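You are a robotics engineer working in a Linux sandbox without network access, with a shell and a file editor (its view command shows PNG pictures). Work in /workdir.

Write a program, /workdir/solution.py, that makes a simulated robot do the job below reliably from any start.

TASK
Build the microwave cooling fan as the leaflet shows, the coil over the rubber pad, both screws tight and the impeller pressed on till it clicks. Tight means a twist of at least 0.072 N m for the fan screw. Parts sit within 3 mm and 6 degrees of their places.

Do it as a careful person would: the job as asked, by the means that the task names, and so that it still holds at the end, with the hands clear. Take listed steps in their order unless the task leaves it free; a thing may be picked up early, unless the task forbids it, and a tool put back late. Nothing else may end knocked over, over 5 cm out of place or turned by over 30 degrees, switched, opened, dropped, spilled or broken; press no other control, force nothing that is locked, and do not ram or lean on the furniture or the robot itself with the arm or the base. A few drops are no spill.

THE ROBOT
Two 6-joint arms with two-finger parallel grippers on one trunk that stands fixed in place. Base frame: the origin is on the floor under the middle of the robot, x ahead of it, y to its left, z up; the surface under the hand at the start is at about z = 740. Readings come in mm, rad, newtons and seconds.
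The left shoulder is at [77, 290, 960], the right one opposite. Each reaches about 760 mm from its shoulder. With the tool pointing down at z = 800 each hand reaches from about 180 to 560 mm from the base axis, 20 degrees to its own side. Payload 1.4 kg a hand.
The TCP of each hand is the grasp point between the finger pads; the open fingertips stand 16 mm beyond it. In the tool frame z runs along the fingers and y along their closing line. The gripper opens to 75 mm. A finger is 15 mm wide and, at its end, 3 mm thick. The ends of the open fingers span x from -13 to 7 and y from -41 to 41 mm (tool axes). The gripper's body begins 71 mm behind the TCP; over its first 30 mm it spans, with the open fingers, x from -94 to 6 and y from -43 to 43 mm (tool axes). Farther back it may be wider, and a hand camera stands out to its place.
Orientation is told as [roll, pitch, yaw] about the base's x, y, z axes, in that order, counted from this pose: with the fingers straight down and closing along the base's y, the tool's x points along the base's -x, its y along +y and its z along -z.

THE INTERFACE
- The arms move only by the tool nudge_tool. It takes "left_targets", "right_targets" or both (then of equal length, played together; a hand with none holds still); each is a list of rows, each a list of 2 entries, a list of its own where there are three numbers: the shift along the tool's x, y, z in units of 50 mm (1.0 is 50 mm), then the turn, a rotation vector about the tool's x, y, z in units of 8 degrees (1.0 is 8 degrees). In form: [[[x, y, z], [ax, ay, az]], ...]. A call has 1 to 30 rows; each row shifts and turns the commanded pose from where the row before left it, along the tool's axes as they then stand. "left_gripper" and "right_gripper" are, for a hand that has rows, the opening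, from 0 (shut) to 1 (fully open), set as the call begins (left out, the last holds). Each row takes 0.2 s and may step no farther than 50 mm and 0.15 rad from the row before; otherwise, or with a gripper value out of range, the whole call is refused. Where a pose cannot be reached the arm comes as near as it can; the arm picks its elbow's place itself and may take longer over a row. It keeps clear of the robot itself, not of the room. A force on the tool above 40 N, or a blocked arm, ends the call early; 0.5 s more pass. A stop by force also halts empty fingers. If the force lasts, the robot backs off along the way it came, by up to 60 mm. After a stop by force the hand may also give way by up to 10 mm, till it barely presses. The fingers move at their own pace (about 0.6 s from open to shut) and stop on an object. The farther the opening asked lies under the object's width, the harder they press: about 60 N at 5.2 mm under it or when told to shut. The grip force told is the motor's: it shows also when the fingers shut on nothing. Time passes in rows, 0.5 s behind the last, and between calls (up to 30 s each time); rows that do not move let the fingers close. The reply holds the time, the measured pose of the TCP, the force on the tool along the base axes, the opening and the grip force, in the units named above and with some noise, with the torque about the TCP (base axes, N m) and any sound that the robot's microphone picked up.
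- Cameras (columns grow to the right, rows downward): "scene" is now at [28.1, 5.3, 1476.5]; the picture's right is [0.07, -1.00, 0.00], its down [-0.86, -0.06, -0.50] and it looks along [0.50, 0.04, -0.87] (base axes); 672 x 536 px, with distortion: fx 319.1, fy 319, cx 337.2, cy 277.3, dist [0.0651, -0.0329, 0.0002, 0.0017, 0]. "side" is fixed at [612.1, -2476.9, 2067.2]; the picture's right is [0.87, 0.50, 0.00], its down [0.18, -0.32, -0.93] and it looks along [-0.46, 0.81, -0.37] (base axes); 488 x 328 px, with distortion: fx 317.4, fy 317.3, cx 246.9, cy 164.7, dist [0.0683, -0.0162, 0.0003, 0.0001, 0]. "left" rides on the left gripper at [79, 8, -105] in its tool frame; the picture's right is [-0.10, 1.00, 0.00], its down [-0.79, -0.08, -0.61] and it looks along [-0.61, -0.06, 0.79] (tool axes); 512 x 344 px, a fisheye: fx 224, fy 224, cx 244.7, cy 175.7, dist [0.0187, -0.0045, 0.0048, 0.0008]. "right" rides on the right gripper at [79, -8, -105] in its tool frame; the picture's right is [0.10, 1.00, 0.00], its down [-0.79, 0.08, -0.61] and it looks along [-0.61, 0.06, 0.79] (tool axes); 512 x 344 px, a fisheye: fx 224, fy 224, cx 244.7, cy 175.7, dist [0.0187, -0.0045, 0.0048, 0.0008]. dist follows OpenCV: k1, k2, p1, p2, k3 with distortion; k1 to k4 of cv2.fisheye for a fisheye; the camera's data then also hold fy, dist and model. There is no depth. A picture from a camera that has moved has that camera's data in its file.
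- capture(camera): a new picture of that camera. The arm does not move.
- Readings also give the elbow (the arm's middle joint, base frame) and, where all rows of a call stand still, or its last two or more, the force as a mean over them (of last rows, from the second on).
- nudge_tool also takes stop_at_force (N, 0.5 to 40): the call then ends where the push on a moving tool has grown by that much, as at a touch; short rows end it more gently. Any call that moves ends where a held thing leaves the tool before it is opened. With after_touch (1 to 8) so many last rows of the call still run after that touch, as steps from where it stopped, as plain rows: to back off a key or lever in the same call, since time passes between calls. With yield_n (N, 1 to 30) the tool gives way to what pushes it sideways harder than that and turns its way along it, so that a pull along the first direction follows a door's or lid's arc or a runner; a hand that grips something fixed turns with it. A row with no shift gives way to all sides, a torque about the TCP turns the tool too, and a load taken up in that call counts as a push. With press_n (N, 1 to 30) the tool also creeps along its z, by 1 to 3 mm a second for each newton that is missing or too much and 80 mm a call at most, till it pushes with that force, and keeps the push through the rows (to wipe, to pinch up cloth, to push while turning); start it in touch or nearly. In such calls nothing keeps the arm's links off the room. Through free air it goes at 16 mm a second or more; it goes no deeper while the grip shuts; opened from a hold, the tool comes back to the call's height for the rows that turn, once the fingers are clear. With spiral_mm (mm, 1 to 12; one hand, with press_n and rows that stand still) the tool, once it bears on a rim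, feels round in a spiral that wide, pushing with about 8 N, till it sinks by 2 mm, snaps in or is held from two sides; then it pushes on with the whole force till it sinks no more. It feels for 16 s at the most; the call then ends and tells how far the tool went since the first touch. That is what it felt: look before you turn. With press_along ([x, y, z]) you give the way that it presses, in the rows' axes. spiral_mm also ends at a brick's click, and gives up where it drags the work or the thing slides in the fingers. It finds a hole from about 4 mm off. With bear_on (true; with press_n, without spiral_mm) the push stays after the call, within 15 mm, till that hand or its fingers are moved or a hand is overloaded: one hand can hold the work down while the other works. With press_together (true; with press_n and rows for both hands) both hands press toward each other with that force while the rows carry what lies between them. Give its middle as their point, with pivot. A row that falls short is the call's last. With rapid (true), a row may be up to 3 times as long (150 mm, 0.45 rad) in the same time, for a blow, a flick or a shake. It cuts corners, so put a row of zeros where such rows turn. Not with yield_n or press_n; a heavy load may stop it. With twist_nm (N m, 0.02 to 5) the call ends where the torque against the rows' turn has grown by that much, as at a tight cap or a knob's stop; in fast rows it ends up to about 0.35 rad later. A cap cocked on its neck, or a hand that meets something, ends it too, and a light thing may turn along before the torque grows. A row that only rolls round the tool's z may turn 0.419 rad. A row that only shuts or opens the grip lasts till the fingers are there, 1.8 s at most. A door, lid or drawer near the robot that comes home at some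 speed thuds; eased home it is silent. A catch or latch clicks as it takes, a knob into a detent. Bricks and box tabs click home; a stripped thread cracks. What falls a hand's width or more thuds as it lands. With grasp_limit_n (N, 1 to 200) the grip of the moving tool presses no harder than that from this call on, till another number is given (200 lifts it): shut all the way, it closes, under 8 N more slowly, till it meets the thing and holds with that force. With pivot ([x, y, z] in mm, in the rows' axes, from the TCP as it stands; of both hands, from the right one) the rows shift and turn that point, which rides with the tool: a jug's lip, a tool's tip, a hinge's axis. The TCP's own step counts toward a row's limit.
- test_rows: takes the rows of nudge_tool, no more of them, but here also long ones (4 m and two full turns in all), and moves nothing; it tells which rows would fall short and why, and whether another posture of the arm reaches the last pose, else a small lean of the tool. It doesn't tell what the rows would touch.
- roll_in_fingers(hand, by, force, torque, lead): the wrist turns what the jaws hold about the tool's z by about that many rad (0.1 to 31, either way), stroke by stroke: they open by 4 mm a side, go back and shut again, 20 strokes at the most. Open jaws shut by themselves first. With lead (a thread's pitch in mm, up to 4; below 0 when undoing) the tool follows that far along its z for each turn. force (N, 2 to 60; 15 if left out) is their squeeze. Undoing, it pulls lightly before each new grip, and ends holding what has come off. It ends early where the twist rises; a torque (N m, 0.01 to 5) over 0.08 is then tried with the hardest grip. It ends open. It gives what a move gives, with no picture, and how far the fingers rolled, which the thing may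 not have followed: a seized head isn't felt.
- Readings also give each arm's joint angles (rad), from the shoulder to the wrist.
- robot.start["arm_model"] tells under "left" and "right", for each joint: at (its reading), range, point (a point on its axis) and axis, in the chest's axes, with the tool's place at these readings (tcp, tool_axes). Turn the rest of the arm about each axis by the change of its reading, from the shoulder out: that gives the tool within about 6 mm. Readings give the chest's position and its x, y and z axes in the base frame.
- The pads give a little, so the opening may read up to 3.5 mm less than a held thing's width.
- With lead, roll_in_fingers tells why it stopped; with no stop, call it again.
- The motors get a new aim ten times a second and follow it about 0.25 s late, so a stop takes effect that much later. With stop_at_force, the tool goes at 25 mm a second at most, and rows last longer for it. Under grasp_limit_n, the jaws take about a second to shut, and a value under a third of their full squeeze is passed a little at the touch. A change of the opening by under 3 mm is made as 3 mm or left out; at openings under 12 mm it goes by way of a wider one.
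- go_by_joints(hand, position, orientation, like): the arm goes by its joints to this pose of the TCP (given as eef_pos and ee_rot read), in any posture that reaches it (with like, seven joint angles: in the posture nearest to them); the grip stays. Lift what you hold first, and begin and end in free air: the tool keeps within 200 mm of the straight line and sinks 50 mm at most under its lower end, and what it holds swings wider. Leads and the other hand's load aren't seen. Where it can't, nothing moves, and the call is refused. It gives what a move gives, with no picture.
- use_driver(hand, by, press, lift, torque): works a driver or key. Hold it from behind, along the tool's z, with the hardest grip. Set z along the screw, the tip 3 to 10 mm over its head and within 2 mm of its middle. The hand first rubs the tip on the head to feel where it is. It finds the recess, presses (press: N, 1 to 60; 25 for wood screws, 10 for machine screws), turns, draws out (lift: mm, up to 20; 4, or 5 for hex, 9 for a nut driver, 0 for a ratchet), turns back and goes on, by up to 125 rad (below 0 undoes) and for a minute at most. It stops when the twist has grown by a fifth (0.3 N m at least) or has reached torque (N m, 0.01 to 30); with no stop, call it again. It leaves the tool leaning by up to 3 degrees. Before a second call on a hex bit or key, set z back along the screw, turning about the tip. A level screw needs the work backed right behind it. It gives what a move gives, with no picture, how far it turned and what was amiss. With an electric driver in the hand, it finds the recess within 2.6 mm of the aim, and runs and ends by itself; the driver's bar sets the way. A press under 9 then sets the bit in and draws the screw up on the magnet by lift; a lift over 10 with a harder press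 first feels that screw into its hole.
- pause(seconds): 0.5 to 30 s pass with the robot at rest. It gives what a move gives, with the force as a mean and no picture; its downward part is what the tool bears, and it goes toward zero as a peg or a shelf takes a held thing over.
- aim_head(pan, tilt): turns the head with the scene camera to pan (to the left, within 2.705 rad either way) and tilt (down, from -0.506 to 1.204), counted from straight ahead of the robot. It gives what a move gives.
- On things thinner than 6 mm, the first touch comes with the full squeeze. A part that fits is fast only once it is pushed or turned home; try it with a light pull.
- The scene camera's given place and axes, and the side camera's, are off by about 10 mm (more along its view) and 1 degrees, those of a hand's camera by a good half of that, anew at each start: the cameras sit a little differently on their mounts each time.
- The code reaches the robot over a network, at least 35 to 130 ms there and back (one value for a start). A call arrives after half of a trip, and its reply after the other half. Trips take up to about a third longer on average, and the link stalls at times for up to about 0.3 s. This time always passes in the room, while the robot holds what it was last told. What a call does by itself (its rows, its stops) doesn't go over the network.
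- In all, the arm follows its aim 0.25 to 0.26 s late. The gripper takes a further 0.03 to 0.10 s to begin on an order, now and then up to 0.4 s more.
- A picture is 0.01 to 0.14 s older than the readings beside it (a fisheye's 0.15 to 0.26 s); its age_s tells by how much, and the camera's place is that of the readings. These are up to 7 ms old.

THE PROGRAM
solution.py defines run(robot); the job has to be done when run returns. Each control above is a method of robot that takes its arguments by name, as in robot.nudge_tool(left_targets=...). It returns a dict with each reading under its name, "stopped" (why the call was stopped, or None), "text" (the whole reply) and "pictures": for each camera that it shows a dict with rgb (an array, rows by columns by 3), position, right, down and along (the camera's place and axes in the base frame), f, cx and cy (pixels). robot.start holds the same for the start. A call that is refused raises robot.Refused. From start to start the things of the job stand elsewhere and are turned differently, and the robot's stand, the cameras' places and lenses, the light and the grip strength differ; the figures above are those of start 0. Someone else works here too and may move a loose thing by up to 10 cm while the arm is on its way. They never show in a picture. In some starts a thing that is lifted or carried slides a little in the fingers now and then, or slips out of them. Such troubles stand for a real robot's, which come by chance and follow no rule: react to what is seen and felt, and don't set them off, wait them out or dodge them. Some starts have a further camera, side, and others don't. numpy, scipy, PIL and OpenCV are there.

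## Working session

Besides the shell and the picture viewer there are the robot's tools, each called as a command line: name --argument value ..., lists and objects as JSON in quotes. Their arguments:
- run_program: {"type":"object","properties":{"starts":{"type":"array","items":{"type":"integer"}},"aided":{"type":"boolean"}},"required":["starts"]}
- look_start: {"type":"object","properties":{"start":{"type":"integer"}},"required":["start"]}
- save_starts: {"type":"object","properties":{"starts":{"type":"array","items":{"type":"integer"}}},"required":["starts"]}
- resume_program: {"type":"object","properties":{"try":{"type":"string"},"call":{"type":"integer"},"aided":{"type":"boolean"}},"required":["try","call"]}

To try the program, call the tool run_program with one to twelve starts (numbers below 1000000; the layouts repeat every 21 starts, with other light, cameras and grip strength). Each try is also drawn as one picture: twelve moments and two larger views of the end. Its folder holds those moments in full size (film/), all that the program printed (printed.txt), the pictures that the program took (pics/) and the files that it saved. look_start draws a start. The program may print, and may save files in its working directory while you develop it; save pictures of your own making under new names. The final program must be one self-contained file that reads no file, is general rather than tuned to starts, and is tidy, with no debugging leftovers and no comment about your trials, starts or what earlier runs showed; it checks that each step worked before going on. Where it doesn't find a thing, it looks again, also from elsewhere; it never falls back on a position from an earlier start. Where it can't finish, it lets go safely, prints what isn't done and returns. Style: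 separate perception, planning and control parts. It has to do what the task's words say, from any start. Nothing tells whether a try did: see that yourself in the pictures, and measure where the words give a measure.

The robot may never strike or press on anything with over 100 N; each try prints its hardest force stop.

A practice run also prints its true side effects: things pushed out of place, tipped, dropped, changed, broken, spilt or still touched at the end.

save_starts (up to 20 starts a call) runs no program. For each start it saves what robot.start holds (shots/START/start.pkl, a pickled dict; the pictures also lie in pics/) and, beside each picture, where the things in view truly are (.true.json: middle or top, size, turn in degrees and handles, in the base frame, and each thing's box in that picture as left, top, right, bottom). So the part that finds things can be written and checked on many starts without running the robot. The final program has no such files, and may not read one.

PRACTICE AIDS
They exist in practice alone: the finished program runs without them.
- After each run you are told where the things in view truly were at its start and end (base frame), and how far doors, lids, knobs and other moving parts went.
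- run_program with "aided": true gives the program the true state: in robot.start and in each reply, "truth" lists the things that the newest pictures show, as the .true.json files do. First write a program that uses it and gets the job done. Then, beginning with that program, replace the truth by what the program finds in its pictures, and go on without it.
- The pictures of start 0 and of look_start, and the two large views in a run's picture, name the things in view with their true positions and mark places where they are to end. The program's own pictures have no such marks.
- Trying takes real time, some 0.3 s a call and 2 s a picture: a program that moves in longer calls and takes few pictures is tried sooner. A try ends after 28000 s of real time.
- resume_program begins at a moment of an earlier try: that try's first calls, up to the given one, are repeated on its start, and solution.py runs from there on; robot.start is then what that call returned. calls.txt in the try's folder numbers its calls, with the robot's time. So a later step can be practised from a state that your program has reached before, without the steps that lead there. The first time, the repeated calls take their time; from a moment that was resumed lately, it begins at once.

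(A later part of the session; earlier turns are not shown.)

View /workdir/v/a.png

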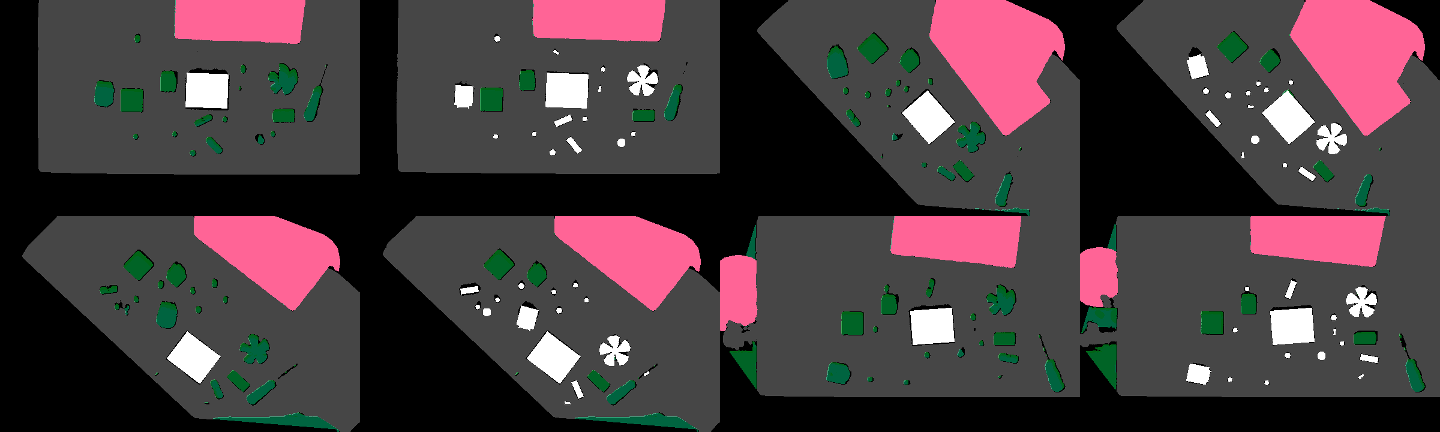

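```bash
cd /workdir && wc -l src/*.py dev/*.py && cat build.sh && cat src/00_head.py src/10_kin.py src/20_shapes.py src/22_hand.py
```

```text
   137 src/00_head.py
    95 src/10_kin.py
   119 src/20_shapes.py
    68 src/22_hand.py
   189 src/24_parts.py
   213 src/30_picture.py
   127 src/35_map.py
   104 src/40_calib.py
   209 src/45_bench.py
   202 src/50_plan.py
   250 src/60_arm.py
    30 dev/calib.py
    53 dev/dims1.py
    33 dev/e1.py
    32 dev/e2.py
    38 dev/e3.py
    24 dev/e4.py
    34 dev/e5.py
    22 dev/e6.py
    22 dev/e7.py
    52 dev/e8.py
    30 dev/kin0.py
    39 dev/lib0.py
     7 dev/load.py
    21 dev/p1.py
    12 dev/p10.py
    10 dev/p11.py
     9 dev/p2.py
    38 dev/p3.py
    18 dev/p4.py
    10 dev/p5.py
    22 dev/p6.py
    23 dev/p7.py
    19 dev/p8.py
    27 dev/p9.py
    72 dev/rec.py
    33 dev/s1.py
    43 dev/tools.py
   120 dev/vis0.py
    35 dev/x0.py
    45 dev/xp.py
  2686 total
#!/bin/bash
# build.sh [dev files...]: concatenates the sources
rm -rf claims; mkdir claims
cat src/*.py "$@" > solution.py; python -c "import solution"
"""Builds the microwave cooling fan from the parts scattered on the bench.

Lengths are in mm and angles in rad. A pose is a 4x4 matrix.
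"""
import itertools
from dataclasses import astuple, dataclass, field
from functools import cached_property, lru_cache

import cv2
import numpy as np
from scipy.optimize import least_squares
from scipy.spatial import ConvexHull
from scipy.spatial.transform import Rotation

cv2.setNumThreads(1)

TABLE_Z = 740.0
SIDES = ("left", "right")
UP = np.array([0.0, 0.0, 1.0])
HEADINGS = np.arange(24) * np.pi / 12


class Failed(Exception):
    """A step did not work; the message says what was seen or felt."""


# ======================================================================
# Geometry
# ======================================================================

def pose(rotation=None, position=None):
    out = np.eye(4)
    if rotation is not None:
        out[:3, :3] = rotation
    if position is not None:
        out[:3, 3] = position
    return out


def shift(x, y, z):
    return pose(position=(x, y, z))


def moved(frame, step):
    """The frame shifted by a step given in the axes of its parent."""
    return pose(position=step) @ frame


def inverse(frame):
    return np.linalg.inv(frame)


def apply(frame, points):
    """Points given in a frame, or in each of several frames, in the parent's axes."""
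    points = np.asarray(points, float)
    origin = frame[..., None, :3, 3] if frame.ndim > 2 and points.ndim > 1 else frame[..., :3, 3]
    return points @ frame[..., :3, :3].swapaxes(-1, -2) + origin


def rotation(vector):
    return cv2.Rodrigues(np.asarray(vector, float))[0]


def rotation_vector(matrix):
    return Rotation.from_matrix(matrix).as_rotvec()


def from_twist(twist):
    return pose(rotation(twist[3:]), twist[:3])


def to_twist(frame):
    return np.r_[frame[:3, 3], rotation_vector(frame[:3, :3])]


def turn(axis, angle):
    """Poses turned about the x, y or z axis (0, 1, 2), one for each angle."""
    angle = np.asarray(angle, float)
    i, j = (axis + 1) % 3, (axis + 2) % 3
    out = np.tile(np.eye(4), angle.shape + (1, 1))
    out[..., i, i] = out[..., j, j] = np.cos(angle)
    out[..., j, i] = np.sin(angle)
    out[..., i, j] = -np.sin(angle)
    return out


def planar(x, y, yaw=0.0, z=TABLE_Z):
    return shift(x, y, z) @ turn(2, yaw)


def heading(frame):
    return np.arctan2(frame[1, 0], frame[0, 0])


def lean(frame):
    return np.arccos(np.clip(frame[2, 2], -1, 1))


def unit(vectors):
    return vectors / np.maximum(norm(vectors)[..., None], 1e-12)


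def norm(vectors):
    return np.linalg.norm(vectors, axis=-1)


def wrap(angle, period=2 * np.pi):
    return (angle + period / 2) % period - period / 2


def blend(start, end, share):
    turned = rotation_vector(start[:3, :3].T @ end[:3, :3])
    return pose(start[:3, :3] @ rotation(turned * share),
                start[:3, 3] + share * (end[:3, 3] - start[:3, 3]))


def spread(shifts, turns, about=np.eye(4)):
    """The covariance of a twist, from standard deviations along and about the axes of a frame in the thing."""
    axes, point = about[:3, :3], about[:3, 3]
    carry = np.block([[axes, np.cross(point, axes.T).T], [np.zeros((3, 3)), axes]])
    return carry @ np.diag(np.r_[np.broadcast_to(shifts, 3), np.broadcast_to(turns, 3)] ** 2) @ carry.T


def lattice(spacing, *extents):
    """All points of a grid that reaches this far either way along each axis."""
    axes = [np.arange(-(e // spacing), e // spacing + 1) * spacing for e in extents]
    return np.stack(np.meshgrid(*axes, indexing="ij"), -1).reshape(-1, len(extents)).astype(float)


TOOL_DOWN = pose(np.diag([-1.0, 1.0, -1.0]))


def tool_pose(position, yaw=0.0, pitch=0.0):
    """A tool pointing down. Yaw 0 has the camera on the -x side; a negative pitch lowers it."""
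    return shift(*position) @ turn(2, yaw) @ turn(1, pitch) @ TOOL_DOWN


# ======================================================================
# Kinematics
# ======================================================================

class Kinematics:
    """One arm. The left arm's angles are mirrored so that both arms share the formulas."""

    SHOULDER = 20.0
    UPPER = 264.0
    FORE = np.array([245.0, 60.0])
    WRIST = 74.0
    HAND = np.array([44.0, 0.0, 166.3])
    REAL_JOINTS = [0, 1, 3, 4, 5, 6]

    def __init__(self, side, start):
        self.sign = np.array([-1, 1, 1, 1, -1, -1] if side == "left" else [1] * 6)
        self.root = np.array([60.0, 300.0 if side == "left" else -300.0, 960.0])
        limits = np.array(start["arm_model"][side]["range"])[self.REAL_JOINTS]
        self.mirror_at = np.array([0, 0, 0, 0, np.pi if side == "left" else 0, 0])
        self.limits = np.sort(self.own_angles(limits.T).T, axis=1)

    def own_angles(self, angles):
        return self.mirror_at + self.sign * angles

    def frames(self, q):
        """The frame after each joint, and the tool's."""
        q = np.moveaxis(np.asarray(q, float), -1, 0)
        right_angle = np.pi / 2
        out = [shift(*self.root) @ turn(2, q[0])]
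        out.append(out[-1] @ shift(self.SHOULDER, 0, 0) @ turn(1, q[1]))
        out.append(out[-1] @ shift(0, 0, self.UPPER) @ turn(1, q[2] - right_angle))
        out.append(out[-1] @ shift(self.FORE[0], 0, self.FORE[1]) @ turn(1, q[3] - right_angle))
        out.append(out[-1] @ shift(0, 0, -self.WRIST) @ turn(0, right_angle - q[4]))
        out.append(out[-1] @ turn(2, -q[5]))
        out.append(out[-1] @ TOOL_DOWN @ shift(*self.HAND))
        return out

    def forward(self, q):
        return self.frames(q)[-1]

    def jacobian(self, q, point=None):
        """How a point of the hand (rows 0 to 2) and the hand's turn (3 to 5) follow each joint."""
        frames = self.frames(q)
        point = frames[-1][..., :3, 3] if point is None else point
        axes = np.stack([sign * frame[..., :3, column] for frame, column, sign
                         in zip(frames, (2, 1, 1, 1, 0, 2), (1, 1, 1, 1, -1, -1))], -2)
        arms = np.stack([point - frame[..., :3, 3] for frame in frames[:6]], -2)
        return np.swapaxes(np.concatenate([np.cross(axes, arms), axes], -1), -1, -2)

    def solve(self, tools):
        """The joint angles for tool poses, and how far (rad) each stays inside the limits."""
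        axes = tools[..., :3, :3]
        wrist = tools[..., :3, 3] - axes @ self.HAND - self.root
        swing = np.arctan2(wrist[..., 1], wrist[..., 0])
        local = turn(2, -swing)[..., :3, :3] @ axes @ TOOL_DOWN[:3, :3]
        pitch = np.arctan2(local[..., 0, 2], local[..., 2, 2])
        sideways = np.arcsin(np.clip(-local[..., 1, 2], -1, 1))
        roll = np.arctan2(local[..., 1, 0], local[..., 1, 1])
        out = np.hypot(wrist[..., 0], wrist[..., 1]) - self.SHOULDER + self.WRIST * np.sin(pitch)
        up = wrist[..., 2] + self.WRIST * np.cos(pitch)
        fore = norm(self.FORE)
        cosine = (out ** 2 + up ** 2 - self.UPPER ** 2 - fore ** 2) / (2 * self.UPPER * fore)
        bend = np.arccos(np.clip(cosine, -1, 1))
        shoulder = np.arctan2(out, up) - np.arctan2(fore * np.sin(bend), self.UPPER + fore * np.cos(bend))
        elbow = bend + np.arctan2(self.FORE[1], self.FORE[0])
        q = np.stack([swing, shoulder, elbow, pitch - shoulder - elbow + np.pi,
                      np.pi / 2 - sideways, -roll], -1)
        return q, np.where(cosine < 1, self.margin(q), 1 - cosine)

    def margin(self, q):
        """How far the joints stay inside their limits, and the elbow from being straight."""
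        bend = q[..., 2] - np.arctan2(self.FORE[1], self.FORE[0])
        return np.minimum(np.minimum(q - self.limits[:, 0], self.limits[:, 1] - q).min(-1), bend / 3)

    def refine(self, q, tool):
        """Joint angles that agree best with both the angle readings and the finer pose reading."""
        here = self.forward(q)
        error = np.r_[tool[:3, 3] - here[:3, 3], rotation_vector(tool[:3, :3] @ here[:3, :3].T)]
        jacobian = self.jacobian(q)
        noise = np.diag([0.1] * 3 + [0.0007] * 3) ** 2 / 0.001 ** 2
        return q + jacobian.T @ np.linalg.solve(jacobian @ jacobian.T + noise, error)

    def gravity_torques(self, q):
        """Rough torque (N m) of the arm's weight on each joint."""
        frames = self.frames(q)
        at = [frame[..., :3, 3] for frame in frames]
        hand = (frames[6] @ np.array([-35.0, 0.0, -80.0, 1.0]))[..., :3]
        masses = ((1.47, (at[1] + at[2]) / 2, 2), (0.98, (at[2] + at[3]) / 2, 3),
                  (0.47, at[4], 4), (1.1, 0.35 * at[4] + 0.65 * hand, 6))
        torques = 0.0
        for mass, point, joints in masses:
            torques = torques - 9.81e-3 * mass * self.jacobian(q, point)[..., 2, :] * (np.arange(6) < joints)
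        return torques



# ======================================================================
# Shapes
# ======================================================================

class Shape:
    """A rigid thing as a camera or a finger meets it: sampled edges and solid pieces."""

    def __init__(self, spacing=2.0):
        self.spacing = spacing
        self.points = np.empty((0, 3))
        self.tangents = np.empty((0, 3))
        self.blocks = []
        self.cylinders = []
        self.hulls = []

    def _add_edge(self, points, tangents):
        self.points = np.vstack([self.points, points])
        self.tangents = np.vstack([self.tangents, np.broadcast_to(tangents, points.shape)])

    def line(self, *corners):
        corners = np.array(corners, float)
        for start, end in zip(corners, corners[1:]):
            self._add_edge(between(start, end, self.spacing), unit(end - start))
        return self

    def circle(self, x, y, z, radius, arc=(0, 2 * np.pi)):
        angles = between(*np.array(arc)[:, None], min(self.spacing / radius, 0.5))[:, 0]
        across = np.c_[np.cos(angles), np.sin(angles), 0 * angles]
        self._add_edge(radius * across + (x, y, z), np.cross(UP, across))
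        return self

    def rectangle(self, xs, ys, z, rounding=0.0):
        (x0, x1), (y0, y1), r = xs, ys, rounding
        for y in ys:
            self.line((x0 + r, y, z), (x1 - r, y, z))
        for x in xs:
            self.line((x, y0 + r, z), (x, y1 - r, z))
        return self

    def block(self, corners):
        """A convex solid without edges of its own."""
        self.blocks.append(np.unique(ConvexHull(corners).equations.round(6), axis=0))
        self.hulls.append(np.array(corners, float))
        return self

    def box(self, xs, ys, zs, rounding=0.0):
        self.block(list(itertools.product(xs, ys, zs)))
        self.rectangle(xs, ys, zs[0], rounding).rectangle(xs, ys, zs[1], rounding)
        if not rounding:
            for x, y in itertools.product(xs, ys):
                self.line((x, y, zs[0]), (x, y, zs[1]))
        return self

    def cylinder(self, x, y, zs, radius, hole=0.0):
        self.cylinders.append((x, y, *zs, radius))
        self.hulls.append(np.array([(x + radius * np.cos(a), y + radius * np.sin(a), z) for a in np.arange(12) * np.pi / 6 for z in zs]))
        self.circle(x, y, zs[0], radius).circle(x, y, zs[1], radius)
        return self.circle(x, y, zs[1], hole) if hole else self

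    def edges(self, eye):
        """Points and tangents of all edges, with the cylinders' outlines as seen from the eye."""
        points = [self.points]
        for x, y, low, high, radius in self.cylinders:
            toward = eye[:2] - (x, y)
            spread = np.arccos(radius / max(norm(toward), 1.01 * radius))
            for angle in np.arctan2(toward[1], toward[0]) + np.array([-spread, spread]):
                side = (x + radius * np.cos(angle), y + radius * np.sin(angle))
                points.append(between(np.r_[side, low], np.r_[side, high], self.spacing))
        points = np.vstack(points)
        return points, np.vstack([self.tangents, np.tile(UP, (len(points) - len(self.points), 1))])

    def hides(self, eye, points, grown=-0.15):
        """Which points a solid hides from the eye."""
        ways = eye - points
        ways[np.abs(ways) < 1e-9] = 1e-9
        hidden = np.zeros(len(points), bool)
        for planes in self.blocks:
            rate = ways @ planes[:, :3].T + 1e-12
            cross = (grown - planes[:, 3] - points @ planes[:, :3].T) / rate
            hidden |= np.where(rate < 0, cross, 0).max(1, initial=0) < np.where(rate > 0, cross, 1).min(1, initial=1)
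        flat = (ways[:, :2] ** 2).sum(1)
        for x, y, low, high, radius in self.cylinders:
            offsets = points[:, :2] - (x, y)
            middle = -(offsets * ways[:, :2]).sum(1) / flat
            half = np.sqrt(np.maximum(middle ** 2 - ((offsets ** 2).sum(1) - (radius + grown) ** 2) / flat, 0))
            ends = np.sort((np.array([low - grown, high + grown]) - points[:, 2:]) / ways[:, 2:], axis=1)
            hidden |= (np.maximum(np.maximum(middle - half, ends[:, 0]), 0)
                       < np.minimum(np.minimum(middle + half, ends[:, 1]), 1))
        return hidden

    def distance(self, points):
        """A lower bound of each point's distance from the solids; below zero inside them."""
        out = np.full(points.shape[:-1], np.inf)
        for planes in self.blocks:
            out = np.minimum(out, (points @ planes[:, :3].T + planes[:, 3]).max(-1))
        for x, y, low, high, radius in self.cylinders:
            along = np.maximum(low - points[..., 2], points[..., 2] - high)
            out = np.minimum(out, np.maximum(np.hypot(points[..., 0] - x, points[..., 1] - y) - radius, along))
        return out

    @cached_property
    def ball(self):
        """The middle and the radius of a ball that holds the shape."""
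        middle = (self.points.min(0) + self.points.max(0)) / 2
        return middle, norm(self.points - middle).max()

    @cached_property
    def skin(self):
        """Points all over the solids' surfaces."""
        low, high = self.points.min(0), self.points.max(0)
        grid = lattice(1.25, *(high - low) / 2 + 1) + (low + high) / 2
        return grid[np.abs(self.distance(grid) + 0.3) < 0.7]


def between(start, end, spacing):
    count = max(1, int(round(norm(end - start) / spacing)))
    return start + (np.arange(count)[:, None] + 0.5) / count * (end - start)


class Hand:
    """The gripper in the tool's frame."""

    TIP = 16.0
    FRONT = 6.5
    BACK = -4.2
    SKIN = 1.0
    PAD = np.array([0.0, 0.0, 12.0])
    FULL_OPENING = 75.0
    # Up the finger: z, its thickness, the x of its back edge and how far its inner face recedes.
    PROFILE = np.array([[TIP, 2.65, BACK, 0.0], [4.0, 4.75, -15.5, 0.0], [-12.0, 7.55, -30.0, 0.9],
                        [-29.0, 14.6, -45.2, 1.9], [-50.0, 23.2, -64.0, 3.0], [-58.0, 24.5, -72.0, 3.0]])
    CASING = [((-94, 7), (-45, 45), (-101, -57)), ((-78, -10), (-34, 34), (-235, -101)),
              ((55, 102), (-31, 31), (-142, -90)), ((-10, 75), (-22, 22), (-150, -122))]

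    @classmethod
    def finger(cls, opening, side, levels):
        """Corners of one finger, four at each of the chosen levels of the profile."""
        return np.array([[(x, side * (opening / 2 + y), z) for x, y in
                          ((cls.FRONT, gap), (cls.FRONT, thick), (back, thick), (back, gap))]
                         for z, thick, back, gap in cls.PROFILE[levels]])

    @classmethod
    @lru_cache(maxsize=64)
    def shape(cls, opening):
        shape = Shape()
        for side in (-1, 1):
            corners = cls.finger(opening, side, slice(None))
            shape.block(corners[:3].reshape(-1, 3)).block(corners[2:].reshape(-1, 3))
            shape.line(corners[0, 0], *corners[:5, 1])
            if opening > 30:
                shape.line(corners[0, 0], *corners[:4, 3])
        wide = max(45, opening / 2 + 25)
        shape.block(list(itertools.product((-94, 7), (-wide, wide), (-72, -57))))
        shape.block(list(itertools.product((-12, 7), (-opening / 2 - 1, opening / 2 + 1), (-57, -45))))
        for extent in cls.CASING[:2]:
            shape.block(list(itertools.product(*extent)))
        return shape

    @classmethod
    @lru_cache(maxsize=64)
    def finger_points(cls, opening):
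        """Points all over the fingers, densest at their ends."""
        points = []
        for side in (-1, 1):
            corners = cls.finger(opening, side, slice(None))
            for z in np.r_[16:-12:-4, -12:-60:-7.5]:
                ring = np.apply_along_axis(lambda c: np.interp(-z, -cls.PROFILE[:, 0], c), 0, corners)
                spacing = 4 + (cls.TIP - z) / 14
                points += [ring, *(between(a, b, spacing) for a, b in zip(ring, np.roll(ring, 1, 0)))]
        return np.vstack(points)

    @classmethod
    @lru_cache(maxsize=1)
    def casing_points(cls):
        points = []
        for extent in cls.CASING:
            grid = np.meshgrid(*(np.linspace(a, b, 2 + int((b - a) / 16)) for a, b in extent), indexing="ij")
            grid = np.stack(grid, -1).reshape(-1, 3)
            points.append(grid[(grid[..., None] == extent).any((1, 2))])
        return np.vstack(points)

    @classmethod
    def lowest(cls, tools, opening):
        """The height of the lowest corner of the fingertips."""
        corners = np.vstack([cls.finger(opening, side, [0])[0] for side in (-1, 1)]) + (0, 0, cls.SKIN)
        return apply(tools, corners)[..., 2].min(-1)
```

```bash
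cd /workdir && cat src/24_parts.py src/30_picture.py
```

```text
POST_X = 22.5
MOTOR_Y = -2.7
POST_TOP = 72.0
PLATE_TOP = 12.0


def base_shape():
    shape = Shape(spacing=4.0).block(list(itertools.product((-69.2, 69.2), (-56.8, 56.8), (0, PLATE_TOP))))
    shape.rectangle((-69.2, 69.2), (-56.8, 56.8), PLATE_TOP, rounding=3)
    shape.rectangle((-35.3, 35.3), (-50.9, -38.6), PLATE_TOP)
    shape.box((-11.7, 11.7), (24.7, 40.0), (PLATE_TOP, 33.3))
    for x in (-POST_X, POST_X):
        shape.cylinder(x, MOTOR_Y, (PLATE_TOP, POST_TOP), 3.95, hole=1.9)
    return shape


def ring_shape(radius, hole):
    return Shape(1.5).cylinder(0, 0, (0, 10), radius, hole)


def bridge_shape(hole):
    shape = Shape().block(list(itertools.product((-29.5, 29.5), (-9, 9), (0, 8))))
    for z in (0, 8):
        shape.rectangle((-30.5, 30.5), (-9, 9), z, rounding=5.2)
        for quarter, (x, y) in enumerate(((1, 1), (-1, 1), (-1, -1), (1, -1))):
            shape.circle(25.3 * x, 3.8 * y, z, 5.2, arc=(quarter * np.pi / 2, (quarter + 1) * np.pi / 2))
    return shape.circle(-POST_X, 0, 8, hole).circle(POST_X, 0, 8, hole)


def rotor_shape():
    shape = Shape().cylinder(0, 0, (0, 16), 3).cylinder(0, 0, (16, 36), 13.3)
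    return shape.cylinder(0, 0, (36, 41), 6.1).cylinder(0, 0, (41, 81), 3)


def stator_shape():
    shape = Shape(2.5).box((-29.5, 29.5), (-20.5, 18.3), (0, 20), rounding=1).circle(0, 0, 20, 14.6)
    for side in (-1, 1):
        shape.circle(side * POST_X, 0, 20, 4.4)
        shape.box(sorted((side * 19.2, side * 29.5)), (18.3, 42.3), (2, 18))
        shape.box(sorted((side * 16.8, side * 19.2)), (19.3, 48.8), (-4.8, 24.8))
        shape.line((side * 6.3, 25, 24.3), (side * 6.3, 42, 24.3))
    return shape.block(list(itertools.product((-16.8, 16.8), (21.3, 46.8), (-3, 24))))


def screw_shape():
    return Shape(1.2).cylinder(0, 0, (0, 13.5), 2.5).cylinder(0, 0, (13.5, 18), 4.3)


def impeller_shape():
    shape = Shape(3.0).cylinder(0, 0, (0, 26), 11.3)
    radii, angles, heights = np.array([(11.3, -0.61, 3.3), (29.4, -0.51, 3.3), (48.1, -0.40, 3.3), (52.2, -0.16, 6.6),
                                       (52.2, 0.21, 11.8), (48.4, 0.45, 15.1), (29.4, 0.40, 15.1), (11.3, 0.35, 15.1)]).T
    for blade in np.arange(5) * 0.4 * np.pi:
        outline = np.c_[radii * np.cos(angles + blade), radii * np.sin(angles + blade), heights]
        shape.line(*outline).block(np.vstack([outline - 1.5 * UP, outline - 2.0 * UP]))
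    return shape


@dataclass(frozen=True)
class Grip:
    """Where the pads meet a part. The closing line is its x or y axis (0, 1), or any way across a round part."""

    point: tuple
    width: float
    axis: int = None
    cost: float = 0.0


@dataclass(frozen=True)
class Colour:
    """Ranges of brightness, redness and blueness, counted from the bare table's."""

    brightness: tuple = (-9, 9)
    redness: tuple = (-9, 9)
    blueness: tuple = (-9, 9)


BARE = Colour((-0.45, 0.3), (-0.05, 0.06), (-0.07, 0.055))
STEEL = Colour((-0.5, 9), (-0.18, 0), (0.12, 0.32))
IRON = Colour((-1.4, 0), (-0.18, 0.02), (0.08, 0.35))
GREY = Colour((-1.6, 9), (-0.16, 0.04), (0.04, 0.3))
CREAM = Colour((0.1, 9), (-0.16, 0), (0.05, 0.19))
BLACK = Colour((-9, -0.95), (-0.2, 0.15), (-0.1, 0.4))
BLUE = Colour(blueness=(0.33, 9))
RED = Colour(redness=(0.33, 9), blueness=(-0.15, 9))
WOOD = Colour((-0.8, 0.4), (0.08, 0.3), (-0.45, -0.1))
YELLOW = Colour(blueness=(-9, -0.3))


@dataclass(frozen=True)
class Patch:
    """A part's colour as seen from above, at which height it shows, and over which range of the part's y."""

    colour: Colour
    height: float
    ys: tuple = (-99, 99)


@dataclass(eq=False)
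class Part:
    """A kind of part. Its origin is the middle of its underside, where it meets its guide."""

    name: str
    shape: Shape
    patches: tuple
    grips: tuple = ()
    period: float = 0.0
    mass: float = 0.01
    soft: bool = False
    rest: np.ndarray = field(default_factory=lambda: np.eye(4))

    @property
    def keyed(self):
        """Whether it has to be turned the right way to fit."""
        return self.period >= np.pi


BRIDGE_GRIPS = (Grip((0, 0, 4), 18, axis=1), Grip((0, 0, 4), 61, axis=0, cost=0.5))

RING_GRIPS = (Grip((0, 0, 5), 14),)

BASE = Part("base", base_shape(), (Patch(STEEL, PLATE_TOP),), period=2 * np.pi)
GROMMET = Part("grommet", ring_shape(9.0, 4.5), (Patch(BLACK, 6),), (Grip((0, 0, 5), 18),), soft=True)
SPACER = Part("spacer", ring_shape(6.9, 4.5), (Patch(YELLOW, 6),), RING_GRIPS)
COLLAR = Part("collar", ring_shape(7.0, 3.5), (Patch(RED, 6),), RING_GRIPS)
FLAT_BRIDGE = Part("flat bridge", bridge_shape(4.5).circle(0, 0, 8, 5.6).circle(0, 0, 8, 3.4), (Patch(STEEL, 7),),
                   BRIDGE_GRIPS, np.pi, 0.03)
BLUE_BRIDGE = Part("blue bridge", bridge_shape(2.9).cylinder(0, 0, (8, 12), 7.8, hole=3.2), (Patch(BLUE, 7),),
                   BRIDGE_GRIPS, np.pi, 0.03)
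ROTOR = Part("rotor", rotor_shape(), (Patch(GREY, 24), Patch(GREY, 32)), (Grip((0, 0, 58), 6),), mass=0.08)
STATOR = Part("stator", stator_shape(), (Patch(IRON, 20, (-21, 18)), Patch(YELLOW, 27, (23, 45))),
              (Grip((0, 7, 11), 59, axis=0), Grip((0, 13.2, 11), 67.3, axis=1, cost=2.0)), 2 * np.pi, 0.3,
              rest=shift(0, 0, 2.8) @ turn(0, 0.135))
SCREW = Part("screw", screw_shape(), (Patch(GREY, 4),), (Grip((0, 0, 15.8), 8.6),),
             rest=shift(0, 0, 3.7) @ turn(1, 1.42) @ shift(0, 0, -9))
IMPELLER = Part("impeller", impeller_shape(), (Patch(CREAM, 10),), (Grip((0, 0, 23), 22.6),), 0.4 * np.pi, 0.03)


@dataclass(frozen=True)
class Slot:
    """A part's place: its x on the base, its height where it meets its guide, and its height when home."""

    part: Part
    x: float
    entry: float
    seat: float

    @property
    def frame(self):
        return shift(self.x, MOTOR_Y, self.seat)


def on_both_posts(part, entry, seat):
    return [Slot(part, x, entry, seat) for x in (-POST_X, POST_X)]


SHAFT_TOP = 102.0
LEAFLET = [
    *on_both_posts(GROMMET, POST_TOP, 12), Slot(FLAT_BRIDGE, 0, POST_TOP, 22), *on_both_posts(SPACER, POST_TOP, 30),
    Slot(ROTOR, 0, 30, SHAFT_TOP - 82), Slot(STATOR, 0, POST_TOP, 40), *on_both_posts(SPACER, POST_TOP, 60),
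    Slot(BLUE_BRIDGE, 0, SHAFT_TOP, 70), *on_both_posts(SCREW, 78, 71), Slot(COLLAR, 0, SHAFT_TOP, 82),
    Slot(IMPELLER, 0, SHAFT_TOP, 92),
]


@dataclass(eq=False)
class Thing:
    """One part, where it is thought to be."""

    part: Part
    frame: np.ndarray

    @property
    def middle(self):
        return apply(self.frame, self.part.shape.ball[0])

    @property
    def radius(self):
        return self.part.shape.ball[1]

    @property
    def upright(self):
        """A frame in the thing, at its middle, with the axes of the room."""
        return pose(self.frame[:3, :3].T, self.part.shape.ball[0])

    def swung(self, angles):
        """Twists of the thing about the vertical through its middle."""
        return self.upright @ turn(2, angles) @ inverse(self.upright)

# ======================================================================
# Perception: pictures and edge fits
# ======================================================================

class Picture:
    """One picture of a hand's fisheye camera, with the arm's state when it was taken."""

    RIM = 246
    BORDER = 3
    TONE_STEPS = (0.02, 0.005, 0.005)

    def __init__(self, data, arm):
        self.arm, self.joints, self.opening = arm, arm.joints, arm.opening
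        self._values = self._tool = None
        self.rgb = data["rgb"]
        self.size = np.array(self.rgb.shape[1::-1])
        self.focal = np.array([data["f"], data["fy"]])
        self.centre = np.array([data["cx"], data["cy"]])
        self.distortion = np.r_[np.asarray(data["dist"])[::-1], 1.0]

    @property
    def tool(self):
        if self._values is not self.arm.calibration.values:
            self._values, self._tool = self.arm.calibration.values, self.arm.calibration.tool(self.joints)
        return self._tool

    @property
    def camera(self):
        return self.tool @ self.arm.calibration.mount

    @property
    @lru_cache(maxsize=10)
    def smooth(self):
        return cv2.GaussianBlur(self.rgb.astype(np.float32), (0, 0), 0.6)

    @property
    def coarse_rays(self):
        """The pixels of every fourth row and column, and their rays."""
        pixels = np.stack(np.meshgrid(*(np.arange(1.5, n, 4) for n in self.size)), -1)
        return pixels, self.rays(pixels)

    @cached_property
    def clear(self):
        """1 for the pixels that look past the hand, else 0."""
        (pixels, rays), mount = self.coarse_rays, self.arm.calibration.mount
        hidden = Hand.shape(round(self.opening)).hides(mount[:3, 3], apply(mount, 200 * rays.reshape(-1, 3)), 1.5)
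        clear = self.inside(pixels) & ~hidden.reshape(pixels.shape[:2])
        return cv2.resize(clear.astype(np.uint8), self.size, interpolation=cv2.INTER_NEAREST)

    @property
    def logarithms(self):
        """The logarithms of each pixel's brightness, red to green and blue to green."""
        return np.log(self.smooth + 6) @ np.float32([[1 / 3, 1, 0], [1 / 3, -1, -1], [1 / 3, 0, 1]])

    @property
    def on_bench(self):
        """Which of the coarse pixels look at the table's plane within the arms' reach."""
        camera = self.camera
        ways = self.coarse_rays[1] @ camera[:3, :3].T
        spots = camera[:3, 3] + ways * (TABLE_Z - camera[2, 3]) / np.minimum(ways[..., 2:], -1e-3)
        return (np.abs(spots[..., :2] - (480, 0)) < (260, 450)).all(-1) & (self.clear[2::4, 2::4] > 0)

    @cached_property
    def tones(self):
        """Brightness, redness and blueness against the bare table nearby, as three planes of bytes."""
        logarithms, on_bench, tint = self.logarithms, self.on_bench, self.arm.calibration.table_tint
        coarse = logarithms[2::4, 2::4]
        for _ in range(3):
            bare = (on_bench * np.exp(-(norm(coarse[..., 1:] - tint) / 0.035) ** 4)).astype(np.float32) + 1e-6
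            tint = ((coarse[..., 1:] * bare[..., None]).sum((0, 1)) + 200 * tint) / (bare.sum() + 200)
        light = cv2.GaussianBlur(bare * coarse[..., 0], (0, 0), 5) + 0.01 * np.average(coarse[..., 0], weights=bare)
        light = cv2.resize(light / (cv2.GaussianBlur(bare, (0, 0), 5) + 0.01), self.size)
        return [np.clip(128.5 + (logarithms[..., channel] - table) / step, 0, 255).astype(np.uint8)
                for channel, (table, step) in enumerate(zip((light, *tint), self.TONE_STEPS))]

    def share(self, colour):
        """How well each pixel has this colour, from 0 to 255."""
        shares = []
        for plane, (low, high), step in zip(self.tones, astuple(colour), self.TONE_STEPS):
            levels = np.arange(256) - 128
            table = np.clip(np.minimum(levels - low / step, high / step - levels) / 10 + 0.5, 0, 1)
            shares.append(cv2.LUT(plane, (255 * table).astype(np.uint8)))
        return np.minimum.reduce(shares)

    def beside(self, things):
        """1 for the pixels that show neither the hand nor these things, else 0."""
        mask, back = self.clear.copy(), inverse(self.camera)
        for thing in things:
            for corners in thing.part.shape.hulls:
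                points = apply(back @ thing.frame, corners)
                if points[:, 2].min() > 0:
                    outline = cv2.convexHull(np.rint(self.project(points)).astype(np.int32))
                    cv2.polylines(cv2.fillConvexPoly(mask, outline, 0), [outline], True, 0, 3)
        return mask

    @lru_cache(maxsize=6)
    def gradient(self, blur):
        soft = cv2.GaussianBlur(self.smooth, (0, 0), blur)
        return np.stack(np.gradient(soft, axis=(1, 0)), -1)

    def project(self, points):
        """Pixels of points given in the camera's frame."""
        off_axis = np.maximum(np.hypot(points[..., 0], points[..., 1]), 1e-9)
        angle = np.arctan2(off_axis, points[..., 2])
        scale = angle * np.polyval(self.distortion, angle ** 2) / off_axis
        return points[..., :2] * scale[..., None] * self.focal + self.centre

    def rays(self, pixels):
        """Unit directions, in the camera's frame, in which pixels look."""
        flat = (np.asarray(pixels, float) - self.centre) / self.focal
        angle = bent = np.maximum(norm(flat), 1e-9)
        for _ in range(6):
            angle = bent / np.polyval(self.distortion, angle ** 2)
        return np.concatenate([flat * (np.sin(angle) / bent)[..., None], np.cos(angle)[..., None]], -1)

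    def inside(self, pixels):
        return ((pixels > self.BORDER).all(-1) & (pixels < self.size - 1 - self.BORDER).all(-1)
                & (norm(pixels - self.centre) < self.RIM))

    def find_edges(self, pixels, normals, reach):
        """How far along each normal the nearest strong edge lies, and its contrast."""
        steps = np.arange(-reach - 1, reach + 1.01, 0.5)
        lines = (pixels[:, None] + steps[:, None] * normals[:, None]).astype(np.float32)
        profiles = cv2.remap(self.smooth, lines, None, cv2.INTER_CUBIC, borderMode=cv2.BORDER_REPLICATE)
        slopes, steps = norm(profiles[:, 2:] - profiles[:, :-2]), steps[2:-2]
        before, here, after = slopes[:, :-2], slopes[:, 1:-1], slopes[:, 2:]
        merit = np.sqrt(here) * np.exp(-(steps / reach) ** 2) * (here >= before) * (here > after)
        best = np.arange(len(pixels)), merit.argmax(1)
        bend = np.minimum(before[best] - 2 * here[best] + after[best], -1e-6)
        contrast = here[best] * (merit[best] > 0)
        return steps[best[1]] + np.clip(0.25 * (before[best] - after[best]) / bend, -0.5, 0.5), contrast


@dataclass
class Sight:
    """A shape in a picture. The camera and the screens, which may hide it, share one frame."""

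    picture: Picture
    shape: Shape
    camera: np.ndarray
    screens: list = field(default_factory=list)

    def edges(self, frame):
        """The visible edge points of the shape at this pose, with their pixels and normals."""
        to_camera = inverse(self.camera) @ frame
        eye = inverse(to_camera)[:3, 3]
        points, tangents = self.shape.edges(eye)
        pixels = self.picture.project(apply(to_camera, points))
        shown = self.picture.inside(pixels) & ~self.shape.hides(eye, points)
        for shape, place in self.screens:
            back = inverse(place)
            shown[shown] = ~shape.hides(apply(back, self.camera[:3, 3]), apply(back @ frame, points[shown]), 0.6)
        along = self.picture.project(apply(to_camera, points + 0.1 * tangents)) - pixels
        return points[shown], pixels[shown], unit(along[shown])[:, ::-1] * (1, -1)

    def linearised(self, frame, reach):
        """How the edges move with a twist of the pose, how far off they are, and their weights."""
        points, pixels, normals = self.edges(frame)
        if not len(points):
            return np.empty((0, 6)), np.empty(0), np.empty(0)
        to_camera = inverse(self.camera) @ frame
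        nearby = self.picture.project(apply(to_camera, points + 0.01 * np.eye(3)[:, None]))
        slopes = ((nearby - pixels) * normals).sum(-1).T / 0.01
        offsets, contrast = self.picture.find_edges(pixels, normals, reach)
        return np.c_[slopes, np.cross(points, slopes)], offsets, contrast ** 2 / (contrast ** 2 + 30)


@dataclass
class Fit:
    frame: np.ndarray
    covariance: np.ndarray
    quality: float
    count: int


def fit_pose(sights, frame, doubt, reaches=(4, 3, 2, 2, 1.5, 1.5), expected=None):
    """Moves a shape onto its edges. The doubt is the covariance of its twist away from the expected pose."""
    expected = frame if expected is None else expected
    prior = np.linalg.inv(doubt)
    for reach in reaches:
        slopes, offsets, strength = map(np.concatenate, zip(*(s.linearised(frame, reach) for s in sights)))
        drift, step = to_twist(inverse(expected) @ frame), np.zeros(6)
        for tolerance in np.maximum(0.35, reach * np.array([0.5, 0.3, 0.22, 0.17])):
            weights = strength / (1 + ((offsets - slopes @ step) / tolerance) ** 2) ** 2 / (3 * tolerance ** 2)
            information = slopes.T @ (slopes * weights[:, None]) + prior
            step = np.linalg.solve(information, slopes.T @ (weights * offsets) - prior @ drift)
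        frame = frame @ from_twist(step)
    agreement = strength * np.exp(-((offsets - slopes @ step) / 0.8) ** 2)
    return Fit(frame, np.linalg.inv(information), agreement.sum() / max(len(agreement), 8), len(agreement))


def scan(sight, frame, steps, blur=1.2):
    """How well the shape's edges lie on the picture's for each shift (in the camera's parent axes)."""
    points, _, normals = sight.edges(frame)
    if len(points) < 8:
        return np.zeros(len(steps))
    chosen = slice(None, None, 1 + len(points) // 160)
    back = inverse(sight.camera)
    spots = apply(back @ frame, points[chosen]) + (steps @ back[:3, :3].T)[:, None]
    pixels = np.clip(np.rint(sight.picture.project(spots)).astype(int), 0, sight.picture.size - 1)
    across = np.einsum("spcd,pd->spc", sight.picture.gradient(blur)[pixels[..., 1], pixels[..., 0]], normals[chosen])
    contrast = norm(across) * blur
    return (contrast / (contrast + 6)).mean(1)


def locate(sights, frame, steps, doubt, turns=(np.eye(4),), reaches=(3, 2, 2, 1.5, 1.5)):
    """Fits a shape, beginning at whichever of the shifts and turns suits the pictures best."""
    starts = [frame @ turned for turned in turns]
    blur = 1.2 if len(steps) < 2 or norm(steps[1] - steps[0]) < 1.6 else 1.8
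    scores = np.array([sum(scan(sight, start, steps, blur) for sight in sights) for start in starts])
    which, step = np.unravel_index(scores.argmax(), scores.shape)
    return fit_pose(sights, moved(starts[which], steps[step]), doubt, reaches)
```

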